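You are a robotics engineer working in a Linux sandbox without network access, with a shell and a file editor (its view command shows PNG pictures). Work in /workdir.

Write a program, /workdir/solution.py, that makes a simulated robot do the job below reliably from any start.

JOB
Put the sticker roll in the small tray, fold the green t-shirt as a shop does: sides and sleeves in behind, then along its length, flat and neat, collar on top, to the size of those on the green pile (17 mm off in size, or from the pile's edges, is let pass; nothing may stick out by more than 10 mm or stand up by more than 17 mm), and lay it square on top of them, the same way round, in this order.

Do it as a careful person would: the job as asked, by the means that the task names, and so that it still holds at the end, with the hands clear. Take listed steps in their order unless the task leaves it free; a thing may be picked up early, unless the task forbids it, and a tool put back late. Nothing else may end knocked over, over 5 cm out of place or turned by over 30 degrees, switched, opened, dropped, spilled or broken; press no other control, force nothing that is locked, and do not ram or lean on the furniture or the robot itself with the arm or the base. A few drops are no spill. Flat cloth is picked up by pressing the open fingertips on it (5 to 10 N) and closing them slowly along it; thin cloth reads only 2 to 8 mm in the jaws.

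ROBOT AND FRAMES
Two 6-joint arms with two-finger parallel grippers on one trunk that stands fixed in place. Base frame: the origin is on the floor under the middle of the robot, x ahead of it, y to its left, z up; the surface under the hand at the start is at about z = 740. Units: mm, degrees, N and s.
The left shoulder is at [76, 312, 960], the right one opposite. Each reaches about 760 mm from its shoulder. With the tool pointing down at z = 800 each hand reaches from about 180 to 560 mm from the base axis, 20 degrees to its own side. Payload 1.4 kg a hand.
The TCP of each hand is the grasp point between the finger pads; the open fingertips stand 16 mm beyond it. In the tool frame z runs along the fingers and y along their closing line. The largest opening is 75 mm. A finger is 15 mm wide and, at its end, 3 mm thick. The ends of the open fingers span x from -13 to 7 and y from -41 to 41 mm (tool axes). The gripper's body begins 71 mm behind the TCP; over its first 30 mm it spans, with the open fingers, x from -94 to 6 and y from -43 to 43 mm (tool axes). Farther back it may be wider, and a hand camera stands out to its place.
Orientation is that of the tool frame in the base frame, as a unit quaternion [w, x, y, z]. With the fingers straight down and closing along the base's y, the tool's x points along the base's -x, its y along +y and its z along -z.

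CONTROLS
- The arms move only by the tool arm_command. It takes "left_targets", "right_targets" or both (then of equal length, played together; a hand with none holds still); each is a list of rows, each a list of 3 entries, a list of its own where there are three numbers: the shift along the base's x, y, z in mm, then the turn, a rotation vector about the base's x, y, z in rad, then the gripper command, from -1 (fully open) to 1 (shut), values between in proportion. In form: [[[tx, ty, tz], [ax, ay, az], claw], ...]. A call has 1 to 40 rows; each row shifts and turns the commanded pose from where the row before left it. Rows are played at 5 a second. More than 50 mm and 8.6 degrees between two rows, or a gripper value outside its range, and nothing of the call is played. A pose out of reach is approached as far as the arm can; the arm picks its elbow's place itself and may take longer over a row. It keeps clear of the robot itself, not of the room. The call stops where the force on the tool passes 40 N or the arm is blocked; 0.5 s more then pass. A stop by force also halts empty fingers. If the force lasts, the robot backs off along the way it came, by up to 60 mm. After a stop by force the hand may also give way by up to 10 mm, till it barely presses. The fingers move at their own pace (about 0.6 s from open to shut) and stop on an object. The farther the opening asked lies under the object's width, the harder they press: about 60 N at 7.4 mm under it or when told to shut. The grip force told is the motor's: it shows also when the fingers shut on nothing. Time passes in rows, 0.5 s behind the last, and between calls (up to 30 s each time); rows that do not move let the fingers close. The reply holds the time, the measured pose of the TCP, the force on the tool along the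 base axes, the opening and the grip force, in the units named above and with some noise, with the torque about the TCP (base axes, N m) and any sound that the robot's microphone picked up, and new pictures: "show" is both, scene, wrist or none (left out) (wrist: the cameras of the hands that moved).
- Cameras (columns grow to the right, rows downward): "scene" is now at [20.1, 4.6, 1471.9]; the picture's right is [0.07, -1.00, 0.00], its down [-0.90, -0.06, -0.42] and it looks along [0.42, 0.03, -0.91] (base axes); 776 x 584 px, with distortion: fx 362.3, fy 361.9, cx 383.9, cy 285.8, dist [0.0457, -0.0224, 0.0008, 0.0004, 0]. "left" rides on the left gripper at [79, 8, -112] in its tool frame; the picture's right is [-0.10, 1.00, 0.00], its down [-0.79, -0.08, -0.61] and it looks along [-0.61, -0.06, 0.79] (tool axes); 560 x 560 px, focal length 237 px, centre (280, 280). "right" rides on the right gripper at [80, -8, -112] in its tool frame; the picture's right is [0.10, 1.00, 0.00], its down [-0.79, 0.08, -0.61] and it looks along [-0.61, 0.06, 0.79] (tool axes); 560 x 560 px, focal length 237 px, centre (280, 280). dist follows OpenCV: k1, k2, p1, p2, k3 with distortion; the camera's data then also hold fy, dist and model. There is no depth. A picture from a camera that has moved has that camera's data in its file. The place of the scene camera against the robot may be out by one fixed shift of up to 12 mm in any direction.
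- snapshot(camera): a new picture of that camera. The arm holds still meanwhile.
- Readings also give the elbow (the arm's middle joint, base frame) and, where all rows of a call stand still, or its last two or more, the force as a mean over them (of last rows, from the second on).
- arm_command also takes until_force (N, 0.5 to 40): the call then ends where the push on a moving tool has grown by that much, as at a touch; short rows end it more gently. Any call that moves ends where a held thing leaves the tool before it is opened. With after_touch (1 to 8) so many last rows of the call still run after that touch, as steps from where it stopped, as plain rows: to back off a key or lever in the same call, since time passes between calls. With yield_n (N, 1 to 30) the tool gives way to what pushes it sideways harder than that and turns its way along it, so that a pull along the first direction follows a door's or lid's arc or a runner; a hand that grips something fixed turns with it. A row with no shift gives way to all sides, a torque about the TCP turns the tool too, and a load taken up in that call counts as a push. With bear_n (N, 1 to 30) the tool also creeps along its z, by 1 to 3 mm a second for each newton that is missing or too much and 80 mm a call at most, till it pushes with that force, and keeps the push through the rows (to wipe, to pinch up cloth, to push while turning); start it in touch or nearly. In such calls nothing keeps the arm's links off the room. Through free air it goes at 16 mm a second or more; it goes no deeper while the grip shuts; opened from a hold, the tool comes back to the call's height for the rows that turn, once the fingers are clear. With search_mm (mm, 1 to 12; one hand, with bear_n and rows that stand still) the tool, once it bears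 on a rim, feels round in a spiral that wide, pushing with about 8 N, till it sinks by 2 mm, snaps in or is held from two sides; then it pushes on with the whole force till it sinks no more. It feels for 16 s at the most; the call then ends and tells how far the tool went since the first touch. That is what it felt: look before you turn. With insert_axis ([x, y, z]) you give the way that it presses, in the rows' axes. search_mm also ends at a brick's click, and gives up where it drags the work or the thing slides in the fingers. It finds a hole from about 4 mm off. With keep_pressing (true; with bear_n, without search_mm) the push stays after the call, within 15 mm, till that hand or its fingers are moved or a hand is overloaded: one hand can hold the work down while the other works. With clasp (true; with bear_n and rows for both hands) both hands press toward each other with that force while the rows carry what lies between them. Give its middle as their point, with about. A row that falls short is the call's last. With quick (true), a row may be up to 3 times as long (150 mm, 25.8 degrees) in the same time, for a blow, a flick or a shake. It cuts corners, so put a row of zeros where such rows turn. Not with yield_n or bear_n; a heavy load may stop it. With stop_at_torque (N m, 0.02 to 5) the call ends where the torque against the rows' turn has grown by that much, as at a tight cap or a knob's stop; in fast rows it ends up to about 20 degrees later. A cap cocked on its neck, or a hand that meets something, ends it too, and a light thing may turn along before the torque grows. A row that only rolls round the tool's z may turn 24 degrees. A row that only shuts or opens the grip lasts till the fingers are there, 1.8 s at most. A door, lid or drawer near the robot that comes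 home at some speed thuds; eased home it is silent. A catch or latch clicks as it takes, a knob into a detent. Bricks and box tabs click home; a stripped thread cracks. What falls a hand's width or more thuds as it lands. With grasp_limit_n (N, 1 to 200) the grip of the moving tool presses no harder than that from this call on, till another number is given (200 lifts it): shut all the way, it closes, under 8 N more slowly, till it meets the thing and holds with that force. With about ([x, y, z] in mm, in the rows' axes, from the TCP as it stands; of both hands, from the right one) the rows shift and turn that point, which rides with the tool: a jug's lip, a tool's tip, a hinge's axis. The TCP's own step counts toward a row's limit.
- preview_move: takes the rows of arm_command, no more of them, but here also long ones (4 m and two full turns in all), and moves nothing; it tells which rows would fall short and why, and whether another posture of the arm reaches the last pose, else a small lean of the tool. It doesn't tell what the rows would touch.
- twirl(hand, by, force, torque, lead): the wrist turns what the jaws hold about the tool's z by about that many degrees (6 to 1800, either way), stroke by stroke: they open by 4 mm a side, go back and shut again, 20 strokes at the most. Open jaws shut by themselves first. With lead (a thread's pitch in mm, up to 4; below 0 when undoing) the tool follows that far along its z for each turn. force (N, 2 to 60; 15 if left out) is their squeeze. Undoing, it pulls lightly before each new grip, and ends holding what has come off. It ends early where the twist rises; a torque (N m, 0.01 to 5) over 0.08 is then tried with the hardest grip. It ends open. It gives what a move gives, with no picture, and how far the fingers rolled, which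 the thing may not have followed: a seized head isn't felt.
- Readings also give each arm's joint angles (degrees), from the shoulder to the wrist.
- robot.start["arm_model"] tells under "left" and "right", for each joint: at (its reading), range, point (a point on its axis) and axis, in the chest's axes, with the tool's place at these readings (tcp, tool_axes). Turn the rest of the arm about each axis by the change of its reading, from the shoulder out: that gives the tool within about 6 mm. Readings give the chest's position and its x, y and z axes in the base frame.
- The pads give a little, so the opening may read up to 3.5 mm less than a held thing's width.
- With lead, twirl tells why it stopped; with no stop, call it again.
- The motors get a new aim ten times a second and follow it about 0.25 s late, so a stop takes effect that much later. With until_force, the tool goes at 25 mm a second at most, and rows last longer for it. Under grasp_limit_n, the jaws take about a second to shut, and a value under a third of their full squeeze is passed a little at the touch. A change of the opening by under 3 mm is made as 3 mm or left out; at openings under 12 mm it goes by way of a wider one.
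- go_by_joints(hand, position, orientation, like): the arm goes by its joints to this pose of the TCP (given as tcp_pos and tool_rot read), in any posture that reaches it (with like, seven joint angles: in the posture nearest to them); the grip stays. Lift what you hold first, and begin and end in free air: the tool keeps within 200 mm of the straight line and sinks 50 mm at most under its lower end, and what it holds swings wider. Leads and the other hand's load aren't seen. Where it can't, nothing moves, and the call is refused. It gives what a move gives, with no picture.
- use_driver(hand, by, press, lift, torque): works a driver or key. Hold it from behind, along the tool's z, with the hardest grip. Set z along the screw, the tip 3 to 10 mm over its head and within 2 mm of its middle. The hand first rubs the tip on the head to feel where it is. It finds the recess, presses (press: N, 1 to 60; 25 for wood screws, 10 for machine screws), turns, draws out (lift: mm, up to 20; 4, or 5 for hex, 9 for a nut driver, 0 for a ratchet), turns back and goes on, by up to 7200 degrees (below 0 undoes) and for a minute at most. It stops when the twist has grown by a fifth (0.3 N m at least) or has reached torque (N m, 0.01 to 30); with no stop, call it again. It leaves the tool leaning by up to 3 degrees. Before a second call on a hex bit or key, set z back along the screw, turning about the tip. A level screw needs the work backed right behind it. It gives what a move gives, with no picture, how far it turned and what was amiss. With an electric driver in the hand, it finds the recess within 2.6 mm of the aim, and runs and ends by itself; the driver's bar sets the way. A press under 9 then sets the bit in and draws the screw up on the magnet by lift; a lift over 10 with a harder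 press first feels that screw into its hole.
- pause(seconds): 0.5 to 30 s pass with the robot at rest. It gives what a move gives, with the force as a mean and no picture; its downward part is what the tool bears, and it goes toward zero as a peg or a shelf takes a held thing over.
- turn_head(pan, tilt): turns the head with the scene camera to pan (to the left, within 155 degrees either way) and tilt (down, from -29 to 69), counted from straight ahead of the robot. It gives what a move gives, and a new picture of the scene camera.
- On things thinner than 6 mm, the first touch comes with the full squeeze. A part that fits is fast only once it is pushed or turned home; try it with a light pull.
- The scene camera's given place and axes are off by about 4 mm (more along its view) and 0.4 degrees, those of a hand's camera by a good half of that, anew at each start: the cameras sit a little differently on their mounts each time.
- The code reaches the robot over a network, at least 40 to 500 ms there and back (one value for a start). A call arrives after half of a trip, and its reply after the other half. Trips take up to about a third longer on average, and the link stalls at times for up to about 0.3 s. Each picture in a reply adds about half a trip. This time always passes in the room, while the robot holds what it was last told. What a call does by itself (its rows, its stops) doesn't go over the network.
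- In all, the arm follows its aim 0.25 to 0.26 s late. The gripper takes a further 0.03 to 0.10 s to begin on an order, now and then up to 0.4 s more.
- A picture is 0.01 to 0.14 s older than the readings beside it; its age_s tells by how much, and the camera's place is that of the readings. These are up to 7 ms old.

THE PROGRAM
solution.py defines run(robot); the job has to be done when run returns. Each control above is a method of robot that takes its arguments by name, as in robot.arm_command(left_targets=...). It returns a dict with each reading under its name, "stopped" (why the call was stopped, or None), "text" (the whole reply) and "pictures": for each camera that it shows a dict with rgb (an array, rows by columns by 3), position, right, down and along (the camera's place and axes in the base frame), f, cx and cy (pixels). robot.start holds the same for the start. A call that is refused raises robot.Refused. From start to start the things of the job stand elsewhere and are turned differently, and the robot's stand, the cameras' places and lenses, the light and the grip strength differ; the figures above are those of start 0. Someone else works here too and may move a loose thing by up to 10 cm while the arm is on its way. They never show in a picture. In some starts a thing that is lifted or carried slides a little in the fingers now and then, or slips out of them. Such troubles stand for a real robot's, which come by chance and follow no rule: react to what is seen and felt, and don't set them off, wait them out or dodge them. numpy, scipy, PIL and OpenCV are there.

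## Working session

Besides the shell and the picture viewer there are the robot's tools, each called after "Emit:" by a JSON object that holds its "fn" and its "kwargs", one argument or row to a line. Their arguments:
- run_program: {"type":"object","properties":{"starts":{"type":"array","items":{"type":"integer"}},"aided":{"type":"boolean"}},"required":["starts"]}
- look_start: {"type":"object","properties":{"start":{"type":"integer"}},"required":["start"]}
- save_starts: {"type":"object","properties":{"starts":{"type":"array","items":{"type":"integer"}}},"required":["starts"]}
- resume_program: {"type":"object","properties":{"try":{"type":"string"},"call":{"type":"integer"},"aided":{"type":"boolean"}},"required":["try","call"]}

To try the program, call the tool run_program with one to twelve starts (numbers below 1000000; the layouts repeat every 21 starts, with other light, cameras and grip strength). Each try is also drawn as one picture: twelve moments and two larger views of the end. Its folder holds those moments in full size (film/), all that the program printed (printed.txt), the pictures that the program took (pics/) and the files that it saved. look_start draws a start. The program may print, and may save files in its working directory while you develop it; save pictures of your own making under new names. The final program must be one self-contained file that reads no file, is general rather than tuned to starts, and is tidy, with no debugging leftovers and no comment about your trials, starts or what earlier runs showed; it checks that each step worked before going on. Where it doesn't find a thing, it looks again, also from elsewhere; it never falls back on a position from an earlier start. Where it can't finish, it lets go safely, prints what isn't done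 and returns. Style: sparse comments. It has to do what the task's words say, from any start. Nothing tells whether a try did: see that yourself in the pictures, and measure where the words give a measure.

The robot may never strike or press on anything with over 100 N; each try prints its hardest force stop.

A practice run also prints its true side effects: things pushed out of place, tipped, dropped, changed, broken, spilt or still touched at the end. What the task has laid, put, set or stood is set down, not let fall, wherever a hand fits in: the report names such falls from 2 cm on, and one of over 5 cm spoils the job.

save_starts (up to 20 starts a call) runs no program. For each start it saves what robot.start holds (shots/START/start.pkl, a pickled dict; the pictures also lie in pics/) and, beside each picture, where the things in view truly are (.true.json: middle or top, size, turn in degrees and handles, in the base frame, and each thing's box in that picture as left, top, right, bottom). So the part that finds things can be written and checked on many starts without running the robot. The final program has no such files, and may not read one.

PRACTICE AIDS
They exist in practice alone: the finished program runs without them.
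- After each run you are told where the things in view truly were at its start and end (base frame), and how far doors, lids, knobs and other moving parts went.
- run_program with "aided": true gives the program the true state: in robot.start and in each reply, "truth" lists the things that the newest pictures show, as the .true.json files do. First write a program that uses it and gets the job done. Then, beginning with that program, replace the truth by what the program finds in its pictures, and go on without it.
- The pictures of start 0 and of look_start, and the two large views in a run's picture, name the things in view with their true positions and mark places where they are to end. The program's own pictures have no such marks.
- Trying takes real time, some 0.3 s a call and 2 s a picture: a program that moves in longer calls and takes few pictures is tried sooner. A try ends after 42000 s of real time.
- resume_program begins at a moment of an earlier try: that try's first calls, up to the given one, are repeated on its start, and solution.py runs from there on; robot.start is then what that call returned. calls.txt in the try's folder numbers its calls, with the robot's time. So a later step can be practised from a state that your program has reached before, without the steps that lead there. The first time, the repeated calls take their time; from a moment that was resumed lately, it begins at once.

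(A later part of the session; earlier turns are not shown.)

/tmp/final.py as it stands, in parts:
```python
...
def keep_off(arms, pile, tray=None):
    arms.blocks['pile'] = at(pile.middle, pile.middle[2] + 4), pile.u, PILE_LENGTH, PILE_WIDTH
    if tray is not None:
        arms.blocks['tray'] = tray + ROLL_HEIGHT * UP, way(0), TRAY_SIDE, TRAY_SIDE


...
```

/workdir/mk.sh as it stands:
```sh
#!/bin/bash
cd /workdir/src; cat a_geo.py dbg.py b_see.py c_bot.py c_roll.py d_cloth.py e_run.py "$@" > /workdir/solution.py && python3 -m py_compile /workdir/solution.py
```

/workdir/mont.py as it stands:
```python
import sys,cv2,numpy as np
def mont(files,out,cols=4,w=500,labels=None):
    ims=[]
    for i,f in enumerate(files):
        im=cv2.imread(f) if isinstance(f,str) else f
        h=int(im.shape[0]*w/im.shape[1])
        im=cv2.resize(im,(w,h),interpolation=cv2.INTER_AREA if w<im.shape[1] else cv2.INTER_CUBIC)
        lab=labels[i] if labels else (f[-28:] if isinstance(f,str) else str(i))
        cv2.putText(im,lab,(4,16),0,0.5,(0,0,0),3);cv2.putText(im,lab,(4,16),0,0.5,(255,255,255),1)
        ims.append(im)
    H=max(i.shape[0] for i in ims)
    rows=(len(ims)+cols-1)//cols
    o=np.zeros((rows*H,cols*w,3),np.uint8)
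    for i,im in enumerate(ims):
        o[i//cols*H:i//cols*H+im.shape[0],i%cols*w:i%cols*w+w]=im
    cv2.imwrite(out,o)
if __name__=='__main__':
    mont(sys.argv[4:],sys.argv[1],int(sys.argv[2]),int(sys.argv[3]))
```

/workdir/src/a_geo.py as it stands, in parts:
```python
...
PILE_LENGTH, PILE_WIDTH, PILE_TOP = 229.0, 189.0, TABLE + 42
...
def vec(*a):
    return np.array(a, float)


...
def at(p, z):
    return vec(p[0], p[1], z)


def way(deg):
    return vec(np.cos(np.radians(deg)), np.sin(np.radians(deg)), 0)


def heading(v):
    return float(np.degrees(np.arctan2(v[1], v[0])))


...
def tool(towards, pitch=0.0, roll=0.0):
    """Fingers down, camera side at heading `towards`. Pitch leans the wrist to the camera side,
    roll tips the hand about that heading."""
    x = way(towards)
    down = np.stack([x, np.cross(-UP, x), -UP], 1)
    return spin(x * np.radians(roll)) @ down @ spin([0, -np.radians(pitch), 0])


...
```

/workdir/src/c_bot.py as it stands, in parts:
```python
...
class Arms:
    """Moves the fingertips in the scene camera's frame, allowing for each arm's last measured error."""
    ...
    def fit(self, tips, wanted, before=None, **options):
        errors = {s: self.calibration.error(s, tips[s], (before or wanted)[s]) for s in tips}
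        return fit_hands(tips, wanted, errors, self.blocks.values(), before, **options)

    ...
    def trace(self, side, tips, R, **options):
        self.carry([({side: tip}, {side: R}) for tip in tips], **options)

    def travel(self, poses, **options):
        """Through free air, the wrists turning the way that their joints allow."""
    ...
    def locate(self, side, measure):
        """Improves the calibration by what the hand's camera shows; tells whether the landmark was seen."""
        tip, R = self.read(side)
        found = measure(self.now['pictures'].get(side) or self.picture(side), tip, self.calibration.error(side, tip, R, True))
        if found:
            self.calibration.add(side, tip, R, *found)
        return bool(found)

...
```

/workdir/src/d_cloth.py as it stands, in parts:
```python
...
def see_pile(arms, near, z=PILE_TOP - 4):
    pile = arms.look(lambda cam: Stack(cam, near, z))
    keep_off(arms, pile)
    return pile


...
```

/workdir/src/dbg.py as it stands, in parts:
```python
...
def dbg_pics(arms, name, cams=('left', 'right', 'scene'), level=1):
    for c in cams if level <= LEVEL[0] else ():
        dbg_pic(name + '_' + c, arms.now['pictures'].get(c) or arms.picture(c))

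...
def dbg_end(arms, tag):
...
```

Emit:
{"fn": "run_program", "kwargs": {
  "starts": [63,64,68,71,72,74,75,77,78,79,80,82],
  "aided": true
}}

```text
start 63: the program ran to its end; ended at 395 s after 307 calls; force stops 0; side effects: none; picture: runs/036_start63/film.png
truly, at the start (base frame, mm): sticker roll middle [529.0, 326.0, 754.0], turned 89.0 degrees; prize dish top [611.0, -279.0, 744.0], turned 167.0 degrees; green t-shirt middle [449.0, 52.0, 742.0], its own corners (two of the hem, then the upper outer ends) [[615.0, 283.0, 742.0], [282.0, 283.0, 742.0], [196.0, -63.0, 743.0], [701.0, -63.0, 743.0]], the middle of its top edge [448.0, -151.0, 742.0], 100% lying open; folded green t-shirt middle [395.0, -293.0, 771.0], turned -88.0 degrees; folded green t-shirt middle [396.0, -287.0, 750.0], turned -91.0 degrees; small tray middle [611.0, -279.0, 751.0], turned 167.0 degrees
truly, at the end (base frame, mm): sticker roll middle [619.0, -274.0, 758.0], turned 16.0 degrees; prize dish top [611.0, -279.0, 744.0], turned 167.0 degrees; green t-shirt middle [377.0, -289.0, 792.0], its own corners (two of the hem, then the upper outer ends) [[462.0, -243.0, 785.0], [458.0, -324.0, 790.0], [441.0, -255.0, 789.0], [435.0, -323.0, 795.0]], the middle of its top edge [491.0, -286.0, 783.0], 29% lying open; folded green t-shirt middle [389.0, -292.0, 771.0], turned -92.0 degrees; folded green t-shirt middle [394.0, -286.0, 750.0], turned -92.0 degrees
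Trying again: the roll slipped out of the fingers.
Done.

start 64: the program ran to its end; ended at 361 s after 264 calls; force stops 0; side effects: none; picture: runs/036_start64/film.png
truly, at the start (base frame, mm): sticker roll middle [339.0, 261.0, 754.0], turned 170.0 degrees; prize dish top [627.0, -376.0, 744.0], turned -180.0 degrees; green t-shirt middle [427.0, -12.0, 742.0], its own corners (two of the hem, then the upper outer ends) [[577.0, 231.0, 742.0], [245.0, 208.0, 742.0], [184.0, -144.0, 743.0], [687.0, -109.0, 743.0]], the middle of its top edge [442.0, -214.0, 742.0], 100% lying open; folded green t-shirt middle [424.0, -375.0, 771.0], turned -83.0 degrees; folded green t-shirt middle [424.0, -367.0, 750.0], turned -86.0 degrees
truly, at the end (base frame, mm): sticker roll middle [631.0, -370.0, 758.0], turned 90.0 degrees; prize dish top [627.0, -376.0, 744.0], turned -180.0 degrees; green t-shirt middle [403.0, -372.0, 792.0], its own corners (two of the hem, then the upper outer ends) [[500.0, -311.0, 786.0], [479.0, -395.0, 789.0], [469.0, -334.0, 790.0], [439.0, -431.0, 796.0]], the middle of its top edge [515.0, -365.0, 783.0], 27% lying open; folded green t-shirt middle [411.0, -373.0, 771.0], turned -90.0 degrees; folded green t-shirt middle [412.0, -370.0, 750.0], turned -90.0 degrees
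Done.

start 68: the program ran to its end; ended at 425 s after 286 calls; force stops 0; side effects: none; picture: runs/036_start68/film.png
truly, at the start (base frame, mm): sticker roll middle [315.0, 269.0, 754.0], turned -128.0 degrees; prize dish top [649.0, -321.0, 744.0], turned -179.0 degrees; green t-shirt middle [435.0, 8.0, 742.0], its own corners (two of the hem, then the upper outer ends) [[566.0, 261.0, 742.0], [237.0, 214.0, 742.0], [201.0, -141.0, 743.0], [701.0, -70.0, 743.0]], the middle of its top edge [463.0, -193.0, 742.0], 100% lying open; folded green t-shirt middle [443.0, -347.0, 771.0], turned -85.0 degrees; folded green t-shirt middle [441.0, -345.0, 750.0], turned -88.0 degrees
truly, at the end (base frame, mm): sticker roll middle [650.0, -301.0, 758.0], turned 157.0 degrees; prize dish top [649.0, -316.0, 744.0], turned -179.0 degrees; green t-shirt middle [431.0, -337.0, 792.0], its own corners (two of the hem, then the upper outer ends) [[508.0, -253.0, 786.0], [525.0, -358.0, 785.0], [494.0, -299.0, 788.0], [488.0, -367.0, 801.0]], the middle of its top edge [541.0, -329.0, 783.0], 28% lying open; folded green t-shirt middle [440.0, -340.0, 771.0], turned -87.0 degrees; folded green t-shirt middle [443.0, -335.0, 750.0], turned -84.0 degrees
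Done.

start 71: the program ran to its end; ended at 362 s after 262 calls; force stops 0; side effects: none; picture: runs/036_start71/film.png
truly, at the start (base frame, mm): sticker roll middle [394.0, 363.0, 754.0], turned -121.0 degrees; prize dish top [657.0, -303.0, 744.0], turned -180.0 degrees; green t-shirt middle [455.0, 59.0, 742.0], its own corners (two of the hem, then the upper outer ends) [[603.0, 303.0, 742.0], [271.0, 277.0, 742.0], [212.0, -75.0, 743.0], [715.0, -36.0, 743.0]], the middle of its top edge [470.0, -143.0, 742.0], 100% lying open; folded green t-shirt middle [450.0, -291.0, 771.0], turned -91.0 degrees; folded green t-shirt middle [448.0, -290.0, 750.0], turned -94.0 degrees
truly, at the end (base frame, mm): sticker roll middle [647.0, -300.0, 758.0], turned 144.0 degrees; prize dish top [657.0, -303.0, 744.0], turned -180.0 degrees; green t-shirt middle [441.0, -285.0, 792.0], its own corners (two of the hem, then the upper outer ends) [[529.0, -232.0, 786.0], [538.0, -311.0, 791.0], [515.0, -262.0, 787.0], [498.0, -324.0, 796.0]], the middle of its top edge [551.0, -275.0, 783.0], 29% lying open; folded green t-shirt middle [448.0, -288.0, 771.0], turned -89.0 degrees; folded green t-shirt middle [450.0, -283.0, 750.0], turned -89.0 degrees
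Done.

start 72: the program ran to its end; ended at 352 s after 270 calls; force stops 0; side effects: none; picture: runs/036_start72/film.png
truly, at the start (base frame, mm): sticker roll middle [525.0, 241.0, 754.0], turned -62.0 degrees; prize dish top [646.0, -422.0, 744.0], turned -176.0 degrees; green t-shirt middle [422.0, -74.0, 742.0], its own corners (two of the hem, then the upper outer ends) [[554.0, 179.0, 742.0], [224.0, 132.0, 742.0], [188.0, -223.0, 743.0], [688.0, -152.0, 743.0]], the middle of its top edge [450.0, -274.0, 742.0], 100% lying open; folded green t-shirt middle [437.0, -443.0, 771.0], turned -81.0 degrees; folded green t-shirt middle [437.0, -437.0, 750.0], turned -84.0 degrees
truly, at the end (base frame, mm): sticker roll middle [643.0, -420.0, 758.0], turned -143.0 degrees; prize dish top [646.0, -422.0, 744.0], turned -176.0 degrees; green t-shirt middle [415.0, -439.0, 792.0], its own corners (two of the hem, then the upper outer ends) [[523.0, -408.0, 785.0], [507.0, -465.0, 789.0], [484.0, -401.0, 792.0], [456.0, -487.0, 797.0]], the middle of its top edge [520.0, -442.0, 783.0], 27% lying open; folded green t-shirt middle [420.0, -442.0, 771.0], turned -89.0 degrees; folded green t-shirt middle [419.0, -443.0, 750.0], turned -89.0 degrees
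Done.

start 74: the program ran to its end; ended at 351 s after 264 calls; force stops 0; side effects: none; picture: runs/036_start74/film.png
truly, at the start (base frame, mm): sticker roll middle [457.0, 261.0, 754.0], turned -150.0 degrees; green t-shirt middle [438.0, -67.0, 742.0], its own corners (two of the hem, then the upper outer ends) [[587.0, 177.0, 742.0], [255.0, 152.0, 742.0], [195.0, -200.0, 743.0], [698.0, -162.0, 743.0]], the middle of its top edge [453.0, -269.0, 742.0], 100% lying open; folded green t-shirt middle [423.0, -410.0, 771.0], turned -95.0 degrees; folded green t-shirt middle [421.0, -412.0, 750.0], turned -98.0 degrees; small tray middle [637.0, -403.0, 751.0], turned 180.0 degrees
truly, at the end (base frame, mm): sticker roll middle [632.0, -399.0, 758.0], turned 132.0 degrees; prize dish top [637.0, -403.0, 744.0], turned 180.0 degrees; green t-shirt middle [414.0, -409.0, 793.0], its own corners (two of the hem, then the upper outer ends) [[506.0, -362.0, 793.0], [503.0, -441.0, 787.0], [481.0, -367.0, 797.0], [465.0, -451.0, 801.0]], the middle of its top edge [518.0, -419.0, 783.0], 27% lying open; folded green t-shirt middle [421.0, -405.0, 771.0], turned -93.0 degrees; folded green t-shirt middle [424.0, -407.0, 750.0], turned -93.0 degrees
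Done.

start 75: the program ran to its end; ended at 360 s after 264 calls; force stops 0; side effects: none; picture: runs/036_start75/film.png
truly, at the start (base frame, mm): sticker roll middle [368.0, 304.0, 754.0], turned 178.0 degrees; prize dish top [658.0, -322.0, 744.0], turned -177.0 degrees; green t-shirt middle [437.0, 29.0, 742.0], its own corners (two of the hem, then the upper outer ends) [[572.0, 281.0, 742.0], [242.0, 238.0, 742.0], [202.0, -117.0, 743.0], [702.0, -52.0, 743.0]], the middle of its top edge [463.0, -172.0, 742.0], 100% lying open; folded green t-shirt middle [448.0, -333.0, 771.0], turned -85.0 degrees; folded green t-shirt middle [446.0, -330.0, 750.0], turned -87.0 degrees
truly, at the end (base frame, mm): sticker roll middle [660.0, -304.0, 758.0], turned 95.0 degrees; prize dish top [658.0, -318.0, 744.0], turned -177.0 degrees; green t-shirt middle [442.0, -325.0, 793.0], its own corners (two of the hem, then the upper outer ends) [[541.0, -278.0, 786.0], [521.0, -332.0, 792.0], [497.0, -270.0, 793.0], [501.0, -357.0, 800.0]], the middle of its top edge [539.0, -291.0, 790.0], 27% lying open; folded green t-shirt middle [448.0, -322.0, 771.0], turned -81.0 degrees; folded green t-shirt middle [451.0, -319.0, 750.0], turned -83.0 degrees
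Done.

start 77: the program ran to its end; ended at 453 s after 286 calls; force stops 0; side effects: none; picture: runs/036_start77/film.png
truly, at the start (base frame, mm): sticker roll middle [501.0, 201.0, 754.0], turned -74.0 degrees; green t-shirt middle [487.0, -137.0, 742.0], its own corners (two of the hem, then the upper outer ends) [[661.0, 90.0, 742.0], [328.0, 100.0, 742.0], [232.0, -244.0, 743.0], [736.0, -259.0, 743.0]], the middle of its top edge [481.0, -339.0, 742.0], 100% lying open; folded green t-shirt middle [446.0, -491.0, 771.0], turned -96.0 degrees; folded green t-shirt middle [445.0, -489.0, 750.0], turned -99.0 degrees
truly, at the end (base frame, mm): sticker roll middle [662.0, -513.0, 758.0], turned -155.0 degrees; prize dish top [650.0, -519.0, 744.0], turned 174.0 degrees; green t-shirt middle [427.0, -482.0, 793.0], its own corners (two of the hem, then the upper outer ends) [[519.0, -466.0, 788.0], [500.0, -520.0, 793.0], [499.0, -456.0, 797.0], [489.0, -522.0, 804.0]], the middle of its top edge [532.0, -496.0, 783.0], 28% lying open; folded green t-shirt middle [437.0, -486.0, 771.0], turned -100.0 degrees; folded green t-shirt middle [439.0, -487.0, 750.0], turned -100.0 degrees
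Not done in full: the shirt lies on the pile, but seems 18 mm off its size or edges.

start 78: the program ran to its end; ended at 353 s after 270 calls; force stops 0; side effects: none; picture: runs/036_start78/film.png
truly, at the start (base frame, mm): sticker roll middle [477.0, 339.0, 754.0], turned 177.0 degrees; prize dish top [601.0, -375.0, 744.0], turned 168.0 degrees; green t-shirt middle [447.0, 44.0, 742.0], its own corners (two of the hem, then the upper outer ends) [[618.0, 272.0, 742.0], [285.0, 279.0, 742.0], [192.0, -66.0, 743.0], [697.0, -76.0, 743.0]], the middle of its top edge [443.0, -159.0, 742.0], 100% lying open; folded green t-shirt middle [394.0, -313.0, 771.0], turned -96.0 degrees; folded green t-shirt middle [392.0, -311.0, 750.0], turned -98.0 degrees
truly, at the end (base frame, mm): sticker roll middle [599.0, -373.0, 758.0], turned 81.0 degrees; prize dish top [601.0, -375.0, 744.0], turned 168.0 degrees; green t-shirt middle [384.0, -295.0, 792.0], its own corners (two of the hem, then the upper outer ends) [[494.0, -272.0, 786.0], [454.0, -354.0, 788.0], [444.0, -263.0, 800.0], [435.0, -336.0, 794.0]], the middle of its top edge [500.0, -298.0, 783.0], 30% lying open; folded green t-shirt middle [391.0, -304.0, 771.0], turned -98.0 degrees; folded green t-shirt middle [392.0, -306.0, 750.0], turned -98.0 degrees; small tray middle [601.0, -375.0, 751.0], turned 168.0 degrees
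Done.

start 79: the program ran to its end; ended at 479 s after 289 calls; force stops 0; side effects: none; picture: runs/036_start79/film.png
truly, at the start (base frame, mm): sticker roll middle [454.0, 321.0, 754.0], turned 3.0 degrees; prize dish top [642.0, -269.0, 744.0], turned -175.0 degrees; green t-shirt middle [419.0, 39.0, 742.0], its own corners (two of the hem, then the upper outer ends) [[548.0, 294.0, 742.0], [219.0, 243.0, 742.0], [186.0, -112.0, 743.0], [685.0, -36.0, 743.0]], the middle of its top edge [449.0, -161.0, 742.0], 100% lying open; folded green t-shirt middle [430.0, -314.0, 771.0], turned -75.0 degrees; folded green t-shirt middle [429.0, -305.0, 750.0], turned -78.0 degrees; small tray middle [642.0, -269.0, 751.0], turned -175.0 degrees
truly, at the end (base frame, mm): sticker roll middle [641.0, -273.0, 758.0], turned -72.0 degrees; prize dish top [642.0, -269.0, 744.0], turned -175.0 degrees; green t-shirt middle [412.0, -298.0, 793.0], its own corners (two of the hem, then the upper outer ends) [[493.0, -238.0, 787.0], [513.0, -318.0, 786.0], [471.0, -231.0, 793.0], [453.0, -338.0, 794.0]], the middle of its top edge [510.0, -263.0, 783.0], 26% lying open; folded green t-shirt middle [419.0, -294.0, 771.0], turned -78.0 degrees; folded green t-shirt middle [419.0, -285.0, 750.0], turned -78.0 degrees
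Trying again: the roll slipped out of the fingers.
Trying again: the roll slipped out of the fingers.
Done.

start 80: the program ran to its end; ended at 419 s after 291 calls; force stops 0; side effects: none; picture: runs/036_start80/film.png
truly, at the start (base frame, mm): sticker roll middle [498.0, 348.0, 754.0], turned -116.0 degrees; prize dish top [597.0, -317.0, 744.0], turned 174.0 degrees; green t-shirt middle [438.0, 66.0, 742.0], its own corners (two of the hem, then the upper outer ends) [[613.0, 291.0, 742.0], [280.0, 304.0, 742.0], [181.0, -39.0, 743.0], [685.0, -59.0, 743.0]], the middle of its top edge [430.0, -137.0, 742.0], 100% lying open; folded green t-shirt middle [383.0, -299.0, 771.0], turned -109.0 degrees; folded green t-shirt middle [382.0, -298.0, 750.0], turned -112.0 degrees; small tray middle [597.0, -317.0, 751.0], turned 174.0 degrees
truly, at the end (base frame, mm): sticker roll middle [597.0, -321.0, 758.0], turned 159.0 degrees; prize dish top [597.0, -317.0, 744.0], turned 174.0 degrees; green t-shirt middle [375.0, -296.0, 792.0], its own corners (two of the hem, then the upper outer ends) [[485.0, -292.0, 786.0], [438.0, -355.0, 788.0], [451.0, -268.0, 795.0], [415.0, -352.0, 799.0]], the middle of its top edge [489.0, -315.0, 783.0], 29% lying open; folded green t-shirt middle [385.0, -297.0, 771.0], turned -108.0 degrees; folded green t-shirt middle [384.0, -300.0, 750.0], turned -109.0 degrees
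Trying again: the roll slipped out of the fingers.
Done.

start 82: the program ran to its end; ended at 406 s after 264 calls; force stops 0; side effects: none; picture: runs/036_start82/film.png
truly, at the start (base frame, mm): sticker roll middle [358.0, 362.0, 754.0], turned -148.0 degrees; prize dish top [657.0, -238.0, 744.0], turned -175.0 degrees; green t-shirt middle [427.0, 90.0, 742.0], its own corners (two of the hem, then the upper outer ends) [[555.0, 346.0, 742.0], [226.0, 293.0, 742.0], [196.0, -63.0, 743.0], [694.0, 17.0, 743.0]], the middle of its top edge [459.0, -110.0, 742.0], 100% lying open; folded green t-shirt middle [462.0, -289.0, 771.0], turned -82.0 degrees; folded green t-shirt middle [461.0, -284.0, 750.0], turned -84.0 degrees; small tray middle [657.0, -238.0, 751.0], turned -175.0 degrees
truly, at the end (base frame, mm): sticker roll middle [665.0, -234.0, 758.0], turned 125.0 degrees; prize dish top [657.0, -238.0, 744.0], turned -175.0 degrees; green t-shirt middle [444.0, -277.0, 792.0], its own corners (two of the hem, then the upper outer ends) [[550.0, -225.0, 791.0], [547.0, -310.0, 789.0], [483.0, -217.0, 791.0], [487.0, -321.0, 795.0]], the middle of its top edge [548.0, -268.0, 789.0], 27% lying open; folded green t-shirt middle [454.0, -281.0, 771.0], turned -84.0 degrees; folded green t-shirt middle [457.0, -282.0, 750.0], turned -85.0 degrees
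Done.
```

```bash
cd /workdir; python3 sum.py 036 fsmh; python3 pk.py 036 end_f,end_m
```

```text
63  a 3.1/2.4 b 3.4/3.6 w[179,178,179,181,185] sp-4 own[28,-27,46,-46] 
  c 5.0/6.2 d 6.7/6.7 d 6.7/7.0 LAY 1 7 W208 
   f top813 [[-104,-87],[-117,86],[94,-97],[85,104]] W201 hem[55,-29] sl[40,-27] n[102,11] 
   s top814 [[-104,-88],[-117,86],[95,-94],[84,105]] W199 hem[51,-29] sl[39,-27] n[104,12] SQUARE [ 8. -1.  5.  9.] 
   s top815 [[-104,-89],[-118,85],[95,-95],[82,105]] W200 hem[51,-29] sl[39,-27] n[105,12] SQUARE [10. -2. 12.  2.] 
   m top815 [[-104,-89],[-119,85],[95,-95],[82,104]] W199 hem[51,-29] sl[39,-29] n[102,10] 
   h top815 [[-105,-89],[-119,85],[94,-96],[81,104]] W200 hem[52,-30] sl[39,-29] n[102,10]
64  a 3.9/3.4 b 2.8/3.1 w[177,173,171,173,182] sp4 own[39,-15,52,-58] 
  c 5.3/6.2 d 6.2/7.6 d 8.1/8.4 LAY -3 -3 W196 
   f top812 [[-102,-84],[-101,85],[88,-102],[97,95]] W197 hem[63,-21] sl[39,-57] n[104,8] 
   s top813 [[-103,-83],[-100,86],[93,-91],[98,95]] W186 hem[62,-21] sl[40,-57] n[105,8] SQUARE [-2.  4.  5.  2.] 
   m top813 [[-104,-83],[-101,86],[88,-96],[98,92]] W188 hem[62,-21] sl[39,-57] n[104,8] 
   h top813 [[-104,-85],[-101,85],[88,-97],[97,92]] W189 hem[62,-22] sl[39,-58] n[104,8]
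68  a 3.9/3.4 b 3.4/3.9 w[176,175,175,180,190] sp-4 own[24,-25,38,-50] 
  c 4.9/5.5 d 7.3/6.5 d 7.3/7.3 LAY 0 6 W189 
   f top812 [[-104,-87],[-102,85],[93,-102],[89,103]] W205 hem[84,-24] sl[40,-30] n[103,5] 
   s top812 [[-105,-87],[-102,85],[94,-102],[86,101]] W203 hem[83,-24] sl[40,-30] n[103,6] SQUARE [1. 5. 8. 9.] 
   s top812 [[-105,-89],[-103,82],[94,-101],[83,99]] W200 hem[83,-26] sl[38,-31] n[102,6] SQUARE [ 2.  1. 15.  1.] 
   m top813 [[-105,-89],[-104,82],[95,-98],[83,98]] W196 hem[83,-22] sl[38,-30] n[100,5] 
   h top813 [[-105,-89],[-111,75],[95,-99],[83,99]] W198 hem[83,-22] sl[38,-29] n[101,6]
71  a 3.9/4.2 b 3.2/3.9 w[172,171,173,178,187] sp3 own[16,-31,42,-57] 
  c 6.7/6.0 d 7.4/6.5 d 7.2/7.2 LAY 1 8 W213 
   f top816 [[-88,-97],[-112,82],[92,-100],[82,113]] W213 hem[55,-26] sl[23,-38] n[103,9] 
   s top816 [[-89,-95],[-113,83],[92,-98],[89,104]] W202 hem[54,-26] sl[24,-37] n[105,10] SQUARE [-4.  0.  7.  4.] 
   m top815 [[-90,-96],[-114,82],[92,-98],[89,103]] W201 hem[54,-26] sl[24,-37] n[103,9] 
   h top815 [[-89,-97],[-115,80],[93,-97],[87,105]] W202 hem[55,-25] sl[25,-37] n[103,11]
72  a 3.6/3.6 b 4.0/3.6 w[173,171,169,171,177] sp-6 own[22,-24,49,-60] 
  c 6.8/6.5 d 6.5/7.2 d 6.8/7.2 LAY -5 -12 W201 LAY 7 -4 W201 
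   f top808 [[-106,-74],[-99,97],[84,-106],[97,92]] W198 hem[34,-23] sl[41,-45] n[101,0] 
   s top811 [[-106,-75],[-99,96],[90,-97],[97,91]] W188 hem[33,-24] sl[40,-46] n[101,0] SQUARE [3. 5. 6. 6.] 
   m top811 [[-107,-75],[-100,96],[90,-97],[97,91]] W188 hem[33,-24] sl[40,-46] n[100,-1] 
   h top811 [[-107,-74],[-99,97],[88,-98],[98,90]] W188 hem[32,-25] sl[40,-46] n[100,-2]
74  a 4.1/3.6 b 3.1/3.6 w[175,176,173,174,184] sp-6 own[32,-32,58,-52] 
  c 6.6/7.0 d 7.0/7.1 d 8.0/8.5 LAY 3 -2 W207 
   f top811 [[-102,-86],[-103,81],[88,-107],[85,101]] W208 hem[47,-33] sl[41,-44] n[101,-8] 
   s top811 [[-101,-87],[-104,80],[86,-101],[90,92]] W193 hem[48,-32] sl[42,-43] n[102,-7] SQUARE [-5. -5.  4.  1.] 
   m top811 [[-101,-88],[-104,80],[88,-101],[84,97]] W198 hem[47,-32] sl[42,-43] n[98,-9] 
   h top811 [[-102,-88],[-104,80],[88,-102],[84,97]] W199 hem[47,-32] sl[41,-44] n[98,-9]
75  a 4.1/3.3 b 3.3/3.7 w[174,174,174,175,180] sp0 own[17,-29,50,-58] 
  c 5.2/5.5 d 6.7/6.7 d 7.0/7.0 LAY 3 5 W194 
   f top816 [[-104,-89],[-103,80],[95,-92],[75,109]] W201 hem[28,-20] sl[44,-43] n[97,18] 
   s top816 [[-104,-89],[-103,80],[95,-92],[73,104]] W196 hem[28,-20] sl[45,-43] n[97,17] SQUARE [-2. -8. -1. 11.] 
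   m top812 [[-105,-89],[-105,79],[98,-90],[75,104]] W194 hem[28,-23] sl[43,-43] n[95,16] 
   h top811 [[-103,-91],[-105,78],[99,-89],[74,105]] W194 hem[29,-21] sl[44,-43] n[95,16]
77  a 4.1/3.5 b 3.5/3.9 w[172,169,168,173,189] sp2 own[21,-25,51,-45] 
  c 7.8/6.2 d 8.5/7.1 d 7.1/7.1 LAY 4 7 W214 
   f top814 [[-104,-87],[-115,82],[83,-98],[83,112]] W210 hem[35,-23] sl[40,-26] n[95,7] 
   s top816 [[-103,-87],[-115,82],[81,-100],[83,106]] W206 hem[34,-22] sl[40,-26] n[97,7] SQUARE [ 6. -3.  8.  8.] 
   s top816 [[-102,-88],[-115,81],[81,-99],[80,109]] W208 hem[34,-21] sl[40,-25] n[97,7] SQUARE [ 7. -5. 11.  7.] 
   m top812 [[-102,-88],[-116,81],[84,-100],[79,109]] W209 hem[34,-21] sl[40,-25] n[95,7] 
   h top812 [[-103,-89],[-116,80],[83,-101],[79,108]] W209 hem[34,-23] sl[40,-26] n[95,7]
78  a 3.6/3.2 b 3.2/3.2 w[179,174,175,179,182] sp7 own[34,-39,52,-36] 
  c 6.8/6.8 d 6.8/6.8 d 7.0/7.0 LAY 8 10 W203 LAY 4 10 W205 
   f top814 [[-116,-79],[-92,102],[87,-88],[98,99]] W187 hem[45,-42] sl[47,-26] n[107,20] 
   s top815 [[-117,-79],[-92,102],[86,-89],[98,98]] W187 hem[44,-42] sl[47,-27] n[108,19] SQUARE [ 2.  1.  2. 10.] 
   m top814 [[-117,-78],[-93,103],[87,-88],[98,98]] W186 hem[45,-41] sl[47,-26] n[107,20] 
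   h top814 [[-115,-81],[-95,101],[89,-87],[97,100]] W187 hem[46,-41] sl[48,-26] n[107,21]
79  a 3.8/3.4 b 4.2/3.8 w[177,171,170,167,174] sp-6 own[39,-24,56,-55] 
  c 6.5/5.3 d 6.5/6.8 d 7.6/8.4 LAY -3 -5 W182 
   f top816 [[-105,-83],[-110,73],[95,-98],[87,95]] W193 hem[41,-42] sl[52,-50] n[96,12] 
   s top816 [[-106,-84],[-110,73],[97,-96],[86,95]] W191 hem[39,-43] sl[52,-51] n[96,12] SQUARE [-0. -2. 14. -9.] 
   m top814 [[-99,-90],[-110,73],[97,-96],[84,97]] W193 hem[39,-43] sl[51,-50] n[95,11]
80  a 3.6/3.1 b 3.4/3.0 w[166,173,175,174,184] sp9 own[25,-28,60,-47] 
  c 5.2/7.0 d 6.8/7.0 d 7.0/7.2 LAY 2 10 W201 LAY 7 6 W200 
   f top809 [[-110,-91],[-104,85],[95,-95],[83,109]] W204 hem[36,-37] sl[49,-43] n[103,15] 
   s top809 [[-109,-92],[-104,84],[96,-93],[84,100]] W193 hem[37,-36] sl[49,-42] n[104,17] SQUARE [ 5. -0.  5.  5.] 
   m top808 [[-109,-92],[-105,84],[97,-92],[84,100]] W192 hem[38,-38] sl[49,-42] n[104,16] 
   h top807 [[-110,-92],[-104,85],[96,-94],[86,98]] W192 hem[36,-39] sl[48,-43] n[104,15]
82  a 4.1/2.7 b 3.7/3.1 w[174,173,172,174,180] sp0 own[26,-38,58,-53] 
  c 6.5/6.5 d 6.8/6.8 d 6.5/6.5 LAY -1 0 W189 
   f top808 [[-111,-79],[-107,84],[83,-95],[91,100]] W195 hem[46,-38] sl[60,-43] n[96,3] 
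   s top811 [[-110,-77],[-107,85],[84,-94],[91,98]] W192 hem[46,-38] sl[61,-43] n[97,3] SQUARE [-2.  2.  2.  6.] 
   m top810 [[-110,-78],[-107,85],[84,-94],[91,98]] W192 hem[46,-39] sl[61,-43] n[95,2] 
   h top810 [[-110,-78],[-108,84],[85,-94],[91,98]] W192 hem[46,-39] sl[61,-43] n[95,3]
```

View /workdir/pics/m3.png

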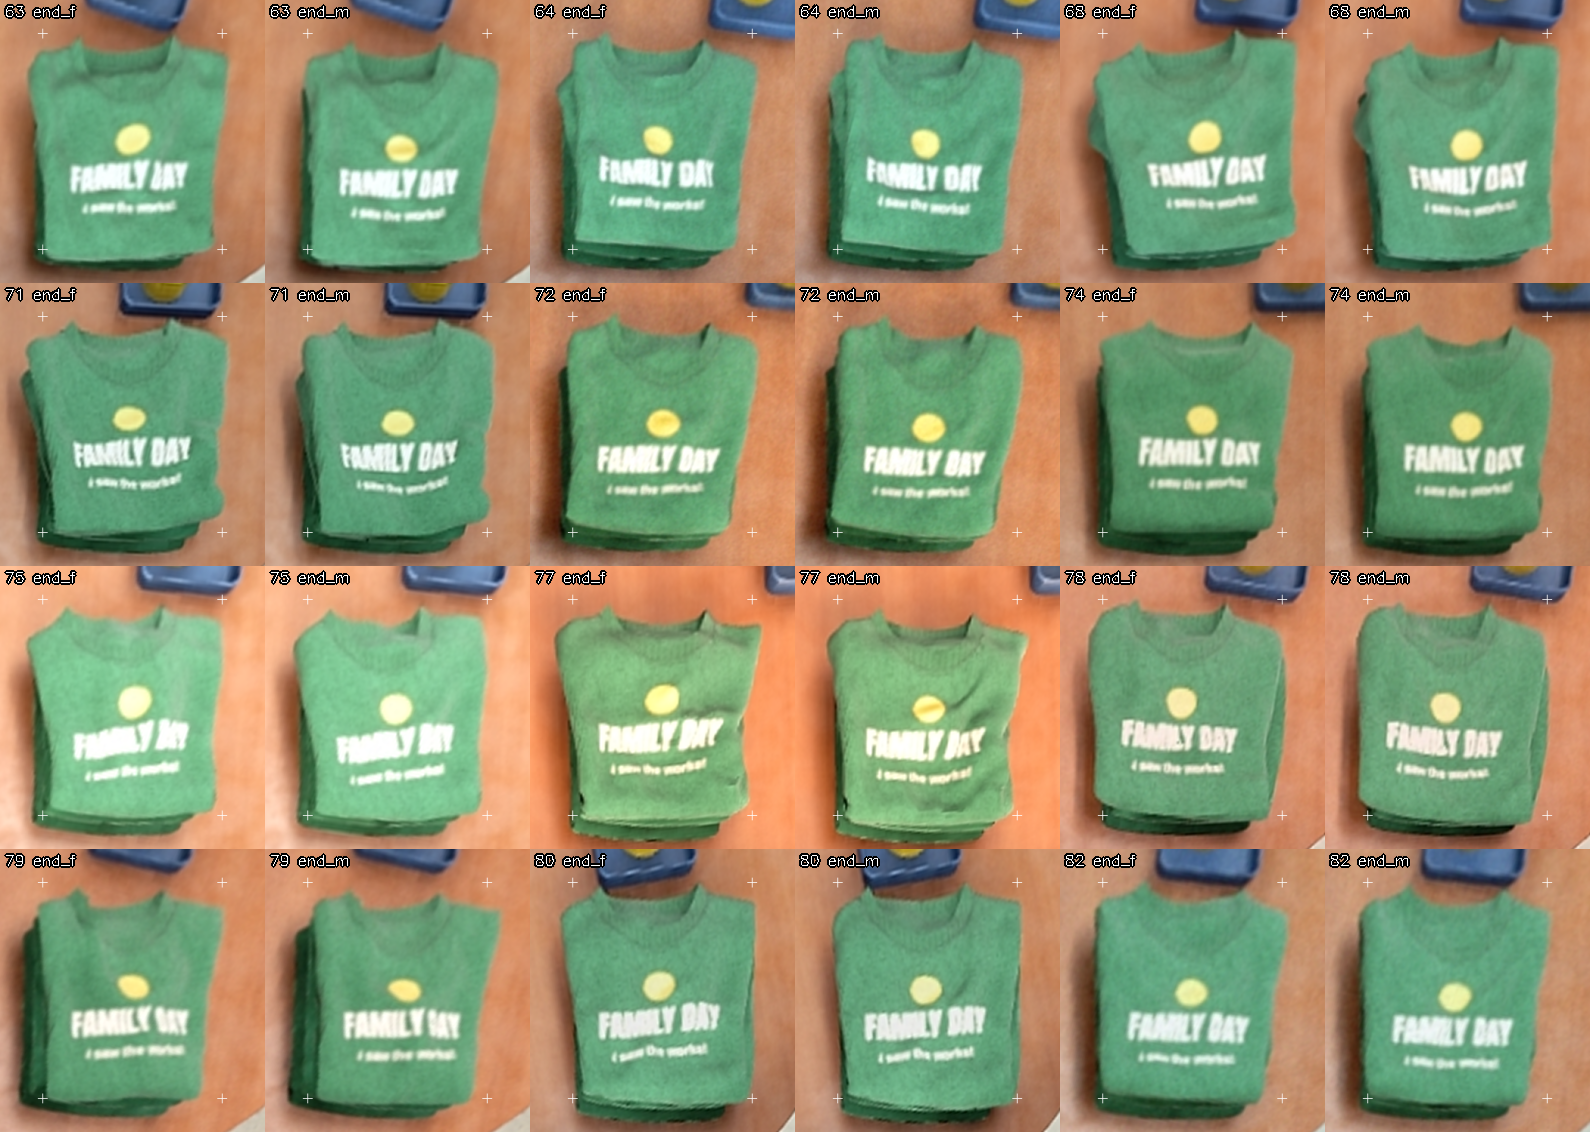

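```bash
cd /workdir; for k in 63 64 68 71 72 74 75 77 78 79 80 82; do echo $k $(grep FRAME runs/036_start$k/log.txt | awk '{printf "%d %d %d", $2,$3,$4}') $(grep "^END" runs/036_start$k/log.txt | sed 's/.*\] \(. pile\)/\1/' | grep "^[fs]") $(grep -A1 "w2[345].* \[('r'" runs/036_start$k/log.txt | grep -A1 "n[12][0-9] R.*, 7[67].\]" | grep -o "miss.*\|F\[[^]]*\]"); done; python3 - <<'E'
import cv2
from mont import mont
fs=['runs/036_start%d/square%d_right.png'%(k,c) for k in (63,68,77,75) for c in (0,1)]
mont([cv2.imread(f) for f in fs],'pics/m1.png',4,400,fs)
E
```

```text
63 404 -263 4 f pile [392, -263] 2 s pile [390, -263] 2 s pile [387, -267] 0 F[4, -2, 0] miss [[-3, -5, -2]] F[4, 1, -1] miss [[-4, 0, -2]] F[3, -2, -1] miss [[-5, -7, -2]] F[4, 1, 0] miss [[-5, -1, 1]]
64 422 -271 8 f pile [406, -267] 6 s pile [405, -271] 5 F[3, -2, -1] miss [[-5, -6, -4]] F[4, 2, 0] miss [[-3, -2, 0]]
68 435 -252 6 f pile [429, -270] 11 s pile [427, -262] 10 s pile [426, -265] 7 F[3, -1, -2] miss [[-3, -2, -5]] F[4, 3, -1] miss [[-2, 3, -2]] F[4, -2, -1] miss [[-4, -3, -4]] F[-1, 1, 0] miss [[-3, 1, -2]]
71 439 -249 2 f pile [445, -253] 2 s pile [444, -256] 1 F[5, -2, 0] miss [[-2, -6, -4]] F[4, 3, -1] miss [[-4, 2, -4]]
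72 406 -280 9 f pile [410, -280] 8 s pile [409, -281] 7 F[4, 0, -1] miss [[-4, -5, -2]] F[3, 2, 0] miss [[-3, 0, -1]]
74 426 -261 -1 f pile [427, -258] -3 s pile [423, -257] -3 F[-1, 0, -1] miss [[-2, -4, -7]] F[4, 2, 0] miss [[-1, 1, -6]]
75 435 -255 7 f pile [436, -260] 6 s pile [434, -259] 7 F[4, -2, 0] miss [[-4, -5, -6]] F[5, 3, 0] miss [[-4, 3, -4]]
77 473 -308 -7 f pile [458, -307] -8 s pile [456, -306] -8 s pile [452, -308] -10 F[4, -2, -1] miss [[-2, -4, -4]] F[6, 3, -1] miss [[1, 2, -3]] F[5, -2, 0] miss [[0, -5, -2]] F[4, 1, 0] miss [[0, 1, -4]]
78 400 -265 -3 f pile [397, -273] -4 s pile [395, -271] -4 F[2, 0, 0] miss [[0, -2, 0]] F[5, 3, -1] miss [[1, 4, -1]]
79 420 -291 16 f pile [418, -285] 14 s pile [419, -294] 12 F[1, -1, 0] miss [[-3, -6, -6]] F[-3, 0, 0] miss [[-4, -6, -2]]
80 392 -270 -16 f pile [393, -275] -17 s pile [391, -276] -18 F[-3, -1, 1] miss [[-2, -7, 0]] F[5, 2, -1] miss [[-4, -2, -2]]
82 460 -234 11 f pile [450, -238] 9 s pile [447, -237] 10 F[5, 0, 0] miss [[-1, -2, -3]] F[3, 3, 0] miss [[0, 3, 0]]
```

View /workdir/pics/m1.png

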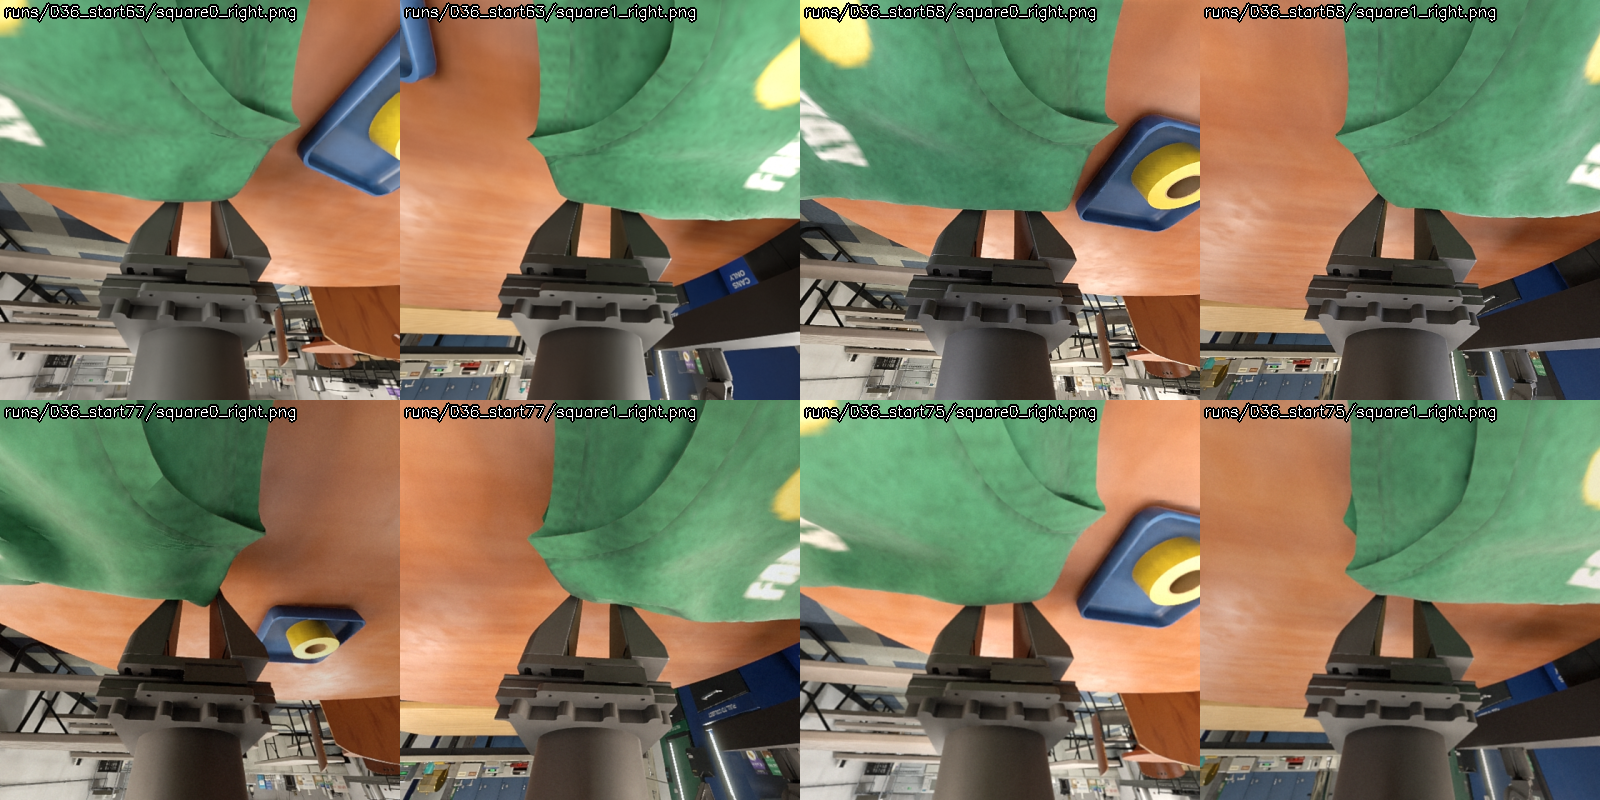

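```bash
cd /workdir; grep -B1 "^END" runs/036_start77/log.txt | cut -c1-60; grep snapshot runs/036_start77/calls.txt | tail -22; cat src/x3.py | head -30
```

```text
    miss [[1, 1, -1], [0, 1, 0]]
END top 817.0 [[-100, -87], [-112, 81], [84, -99], [87, 112]
--
    miss [[1, -4, 2]]
END top 814.0 [[-104, -87], [-115, 82], [83, -98], [83, 112]
--
    miss [[-2, 0, -2]]
END top 816.0 [[-103, -87], [-115, 82], [81, -100], [83, 106
--
    miss [[0, 0, 0]]
END top 816.0 [[-102, -88], [-115, 81], [81, -99], [80, 109]
--
    miss [[2, -4, -4]]
END top 812.0 [[-102, -88], [-116, 81], [84, -100], [79, 109
--
BACK 13 -5 -8 179 238
END top 812.0 [[-103, -89], [-116, 80], [83, -101], [79, 108
99 151.6 s snapshot
106 165.7 s snapshot
111 172.8 s snapshot
112 173.7 s snapshot
113 174.5 s snapshot
114 175.5 s snapshot
173 277.7 s snapshot
204 320.8 s snapshot
211 332.8 s snapshot
220 349.8 s snapshot
225 357.4 s snapshot
226 357.9 s snapshot
233 370.5 s snapshot
242 388.1 s snapshot
247 395.8 s snapshot
248 396.4 s snapshot
271 429.0 s snapshot
272 429.6 s snapshot
279 443.4 s snapshot
284 450.8 s snapshot
285 451.6 s snapshot
286 452.3 s snapshot


TAG = ['']


class Fake(Shirt):
    def __init__(self, real, centre, h, half):
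        self.__dict__.update(real.__dict__)
        self.u, self.v = way(h), way(h + 90)
        self.origin = at(centre, 0) - 225 * self.u
        self.h = half

    def edge_at(self, s, sign, reach=12):
        return sign * self.h

    def top_at(self, t):
        return 428


def run(robot):
    k = dbg_layout(robot)
    P.update(dry=28)
    arms = Arms(robot)
    try:
        arms.park()
        arms.now = robot.turn_head(pan=0, tilt=60)
        cam = arms.now['pictures']['scene']
        dbg_pic('map0', cam)
        layout = Layout(cam)
        shirt = Shirt(layout, layout.parts[0])
```

```bash
cd /workdir; cat > src/x4.py <<'E'


def square_x(arms, pile, top, lean, path, places=(26, 70)):
    for sign in (-1, 1):
        R = tool(heading(-sign * pile.v), lean)

        def beside(s, gap, up=-12):
            return at(pile.middle + s * pile.u + sign * (PILE_WIDTH / 2 + 7 + gap - 4 * (sign < 0)) * pile.v, PILE_TOP + up)

        arms.travel({'right': (beside(places[0], 38, 100), R)}, opening=24, rest=1, show='wrist')
        arms.locate('right', lambda *view: top.print.fit(*view, 1.5))
        arms.trace('right', [beside(places[0], 38, 25)], R, step=25, level=True, rest=1, show='wrist')
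        arms.locate('right', lambda *view: top.print.fit(*view, 1.5))
        arms.trace('right', [beside(places[0], 38)], R, step=25, level=True)
        for s in places:
            arms.trace('right', [beside(s, 26)] + [beside(s, *p) for p in path], R, step=10, level=True)
            if s == places[-1]:
                dbg_pics(arms, 'square%d' % (sign > 0), ['right'])
            arms.trace('right', [beside(s, 26, path[-1][1])], R, step=15, level=True)
        arms.trace('right', [beside(s, 30, 100)], R, step=25)


def run(robot):
    arms = Arms(robot)
    x, y, h = FRAME
    top = see_pile(arms, vec(x, y, 0), 803)
    import copy
    pile = copy.copy(top)
    pile.middle, pile.u, pile.v = vec(x, y, 778), way(h), way(h + 90)
    keep_off(arms, pile)
    dbg_end(arms, 'f')
    square_x(arms, pile, top, *VAR)
    dbg_end(arms, 's')


FRAME = 473, -308, -7
VAR = 8, ((6, -10), (-4, 7), (-16, 8))
E
./mk.sh x4.py
```

```text
(no output)
```

Emit:
{"fn": "resume_program", "kwargs": {
  "try": "036_start77",
  "call": 204,
  "aided": true
}}

```text
start 77: the program ran to its end; ended at 377 s after 40 calls; force stops 0; side effects: prize pile was pushed out of place; picture: runs/037_start77/film.png
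truly, at the start (base frame, mm): sticker roll middle [501.0, 201.0, 754.0], turned -74.0 degrees; green t-shirt middle [487.0, -137.0, 742.0], its own corners (two of the hem, then the upper outer ends) [[661.0, 90.0, 742.0], [328.0, 100.0, 742.0], [232.0, -244.0, 743.0], [736.0, -259.0, 743.0]], the middle of its top edge [481.0, -339.0, 742.0], 100% lying open; folded green t-shirt middle [446.0, -491.0, 771.0], turned -96.0 degrees; folded green t-shirt middle [445.0, -489.0, 750.0], turned -99.0 degrees
truly, at the end (base frame, mm): sticker roll middle [662.0, -513.0, 758.0], turned -155.0 degrees; prize dish top [650.0, -519.0, 744.0], turned 174.0 degrees; green t-shirt middle [447.0, -302.0, 795.0], its own corners (two of the hem, then the upper outer ends) [[538.0, -285.0, 789.0], [521.0, -338.0, 795.0], [519.0, -275.0, 797.0], [511.0, -340.0, 806.0]], the middle of its top edge [554.0, -313.0, 783.0], 27% lying open; folded green t-shirt middle [456.0, -307.0, 771.0], turned -98.0 degrees; folded green t-shirt middle [456.0, -307.0, 750.0], turned -99.0 degrees
```

```bash
cd /workdir; grep "^END\|print" runs/037_start77/log.txt | cut -c1-200; cat > v5.sh <<'E'
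#!/bin/bash
# v5.sh RUNDIR "x y h"
cd /workdir; echo "FRAME $2" >> runs/$1/log.txt; python3 pk.py ${1%%_*} end_f,end_s; python3 - <<F
import cv2
from mont import mont
a=cv2.imread('pics/m3.png'); ims=[a[:,:265],a[:,265:530]]+[cv2.imread('runs/$1/square%d_right.png'%c) for c in (0,1)]
mont([cv2.resize(i,(400,400)) for i in ims],'pics/m1.png',4,400,['f','s','r','l'])
F
E
chmod +x v5.sh; ./v5.sh 037_start77 "473 -308 -7"
```

```text
END top 814.0 [[-104, -87], [-115, 82], [83, -98], [83, 112]] own [[77, 35], [68, -23], [56, 40], [57, -26]] neck [95, 7] centre [-11, 4] f pile [458, -307] -8
  print [-17 -11] score 0.02
  print [-27 -10] score -0.01
  print [-4 24] score 0.27
  print [-7 21] score 0.22
END top 817.0 [[-103, -87], [-114, 82], [82, -94], [89, 101]] own [[78, 33], [69, -22], [58, 40], [59, -25]] neck [98, 8] centre [-10, 4] s pile [456, -307] -8
```

View /workdir/pics/m1.png

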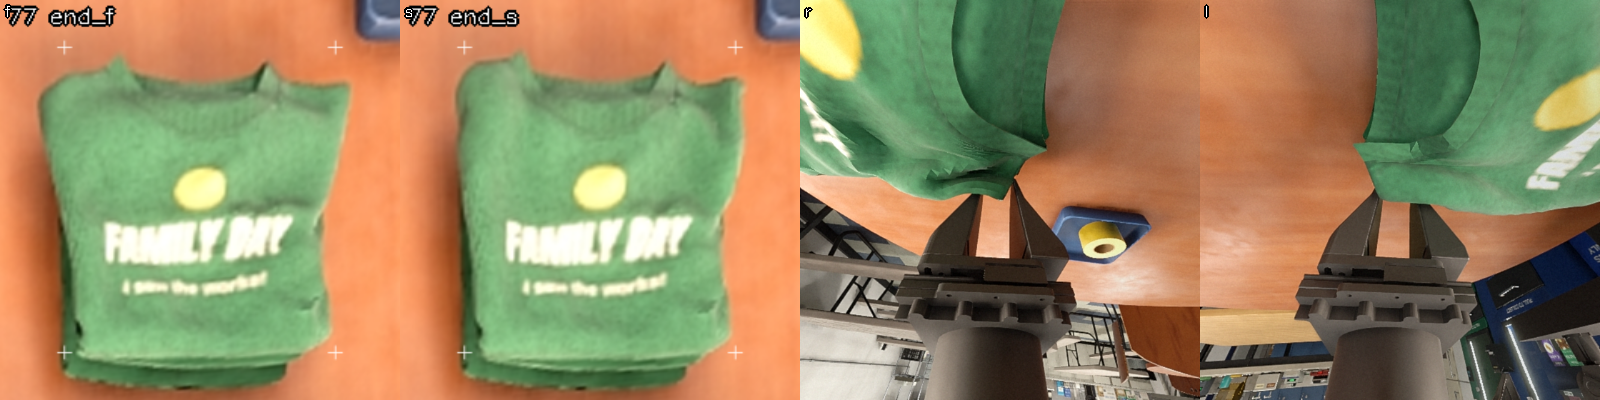

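```bash
cd /workdir; sed -i 's/^VAR = .*/VAR = 26, ((4, -10), (-10, -10))/' src/x4.py; ./mk.sh x4.py
```

```text
(no output)
```

Emit:
{"fn": "resume_program", "kwargs": {
  "try": "036_start77",
  "call": 204,
  "aided": true
}}

```text
start 77: the program ran to its end; ended at 374 s after 40 calls; force stops 0; side effects: prize pile was pushed out of place; picture: runs/038_start77/film.png
truly, at the start (base frame, mm): sticker roll middle [501.0, 201.0, 754.0], turned -74.0 degrees; green t-shirt middle [487.0, -137.0, 742.0], its own corners (two of the hem, then the upper outer ends) [[661.0, 90.0, 742.0], [328.0, 100.0, 742.0], [232.0, -244.0, 743.0], [736.0, -259.0, 743.0]], the middle of its top edge [481.0, -339.0, 742.0], 100% lying open; folded green t-shirt middle [446.0, -491.0, 771.0], turned -96.0 degrees; folded green t-shirt middle [445.0, -489.0, 750.0], turned -99.0 degrees
truly, at the end (base frame, mm): sticker roll middle [662.0, -513.0, 758.0], turned -155.0 degrees; prize dish top [650.0, -519.0, 744.0], turned 174.0 degrees; green t-shirt middle [430.0, -309.0, 794.0], its own corners (two of the hem, then the upper outer ends) [[523.0, -298.0, 790.0], [501.0, -352.0, 795.0], [504.0, -288.0, 798.0], [491.0, -353.0, 805.0]], the middle of its top edge [536.0, -328.0, 783.0], 27% lying open; folded green t-shirt middle [441.0, -313.0, 771.0], turned -102.0 degrees; folded green t-shirt middle [454.0, -303.0, 750.0], turned -98.0 degrees
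```

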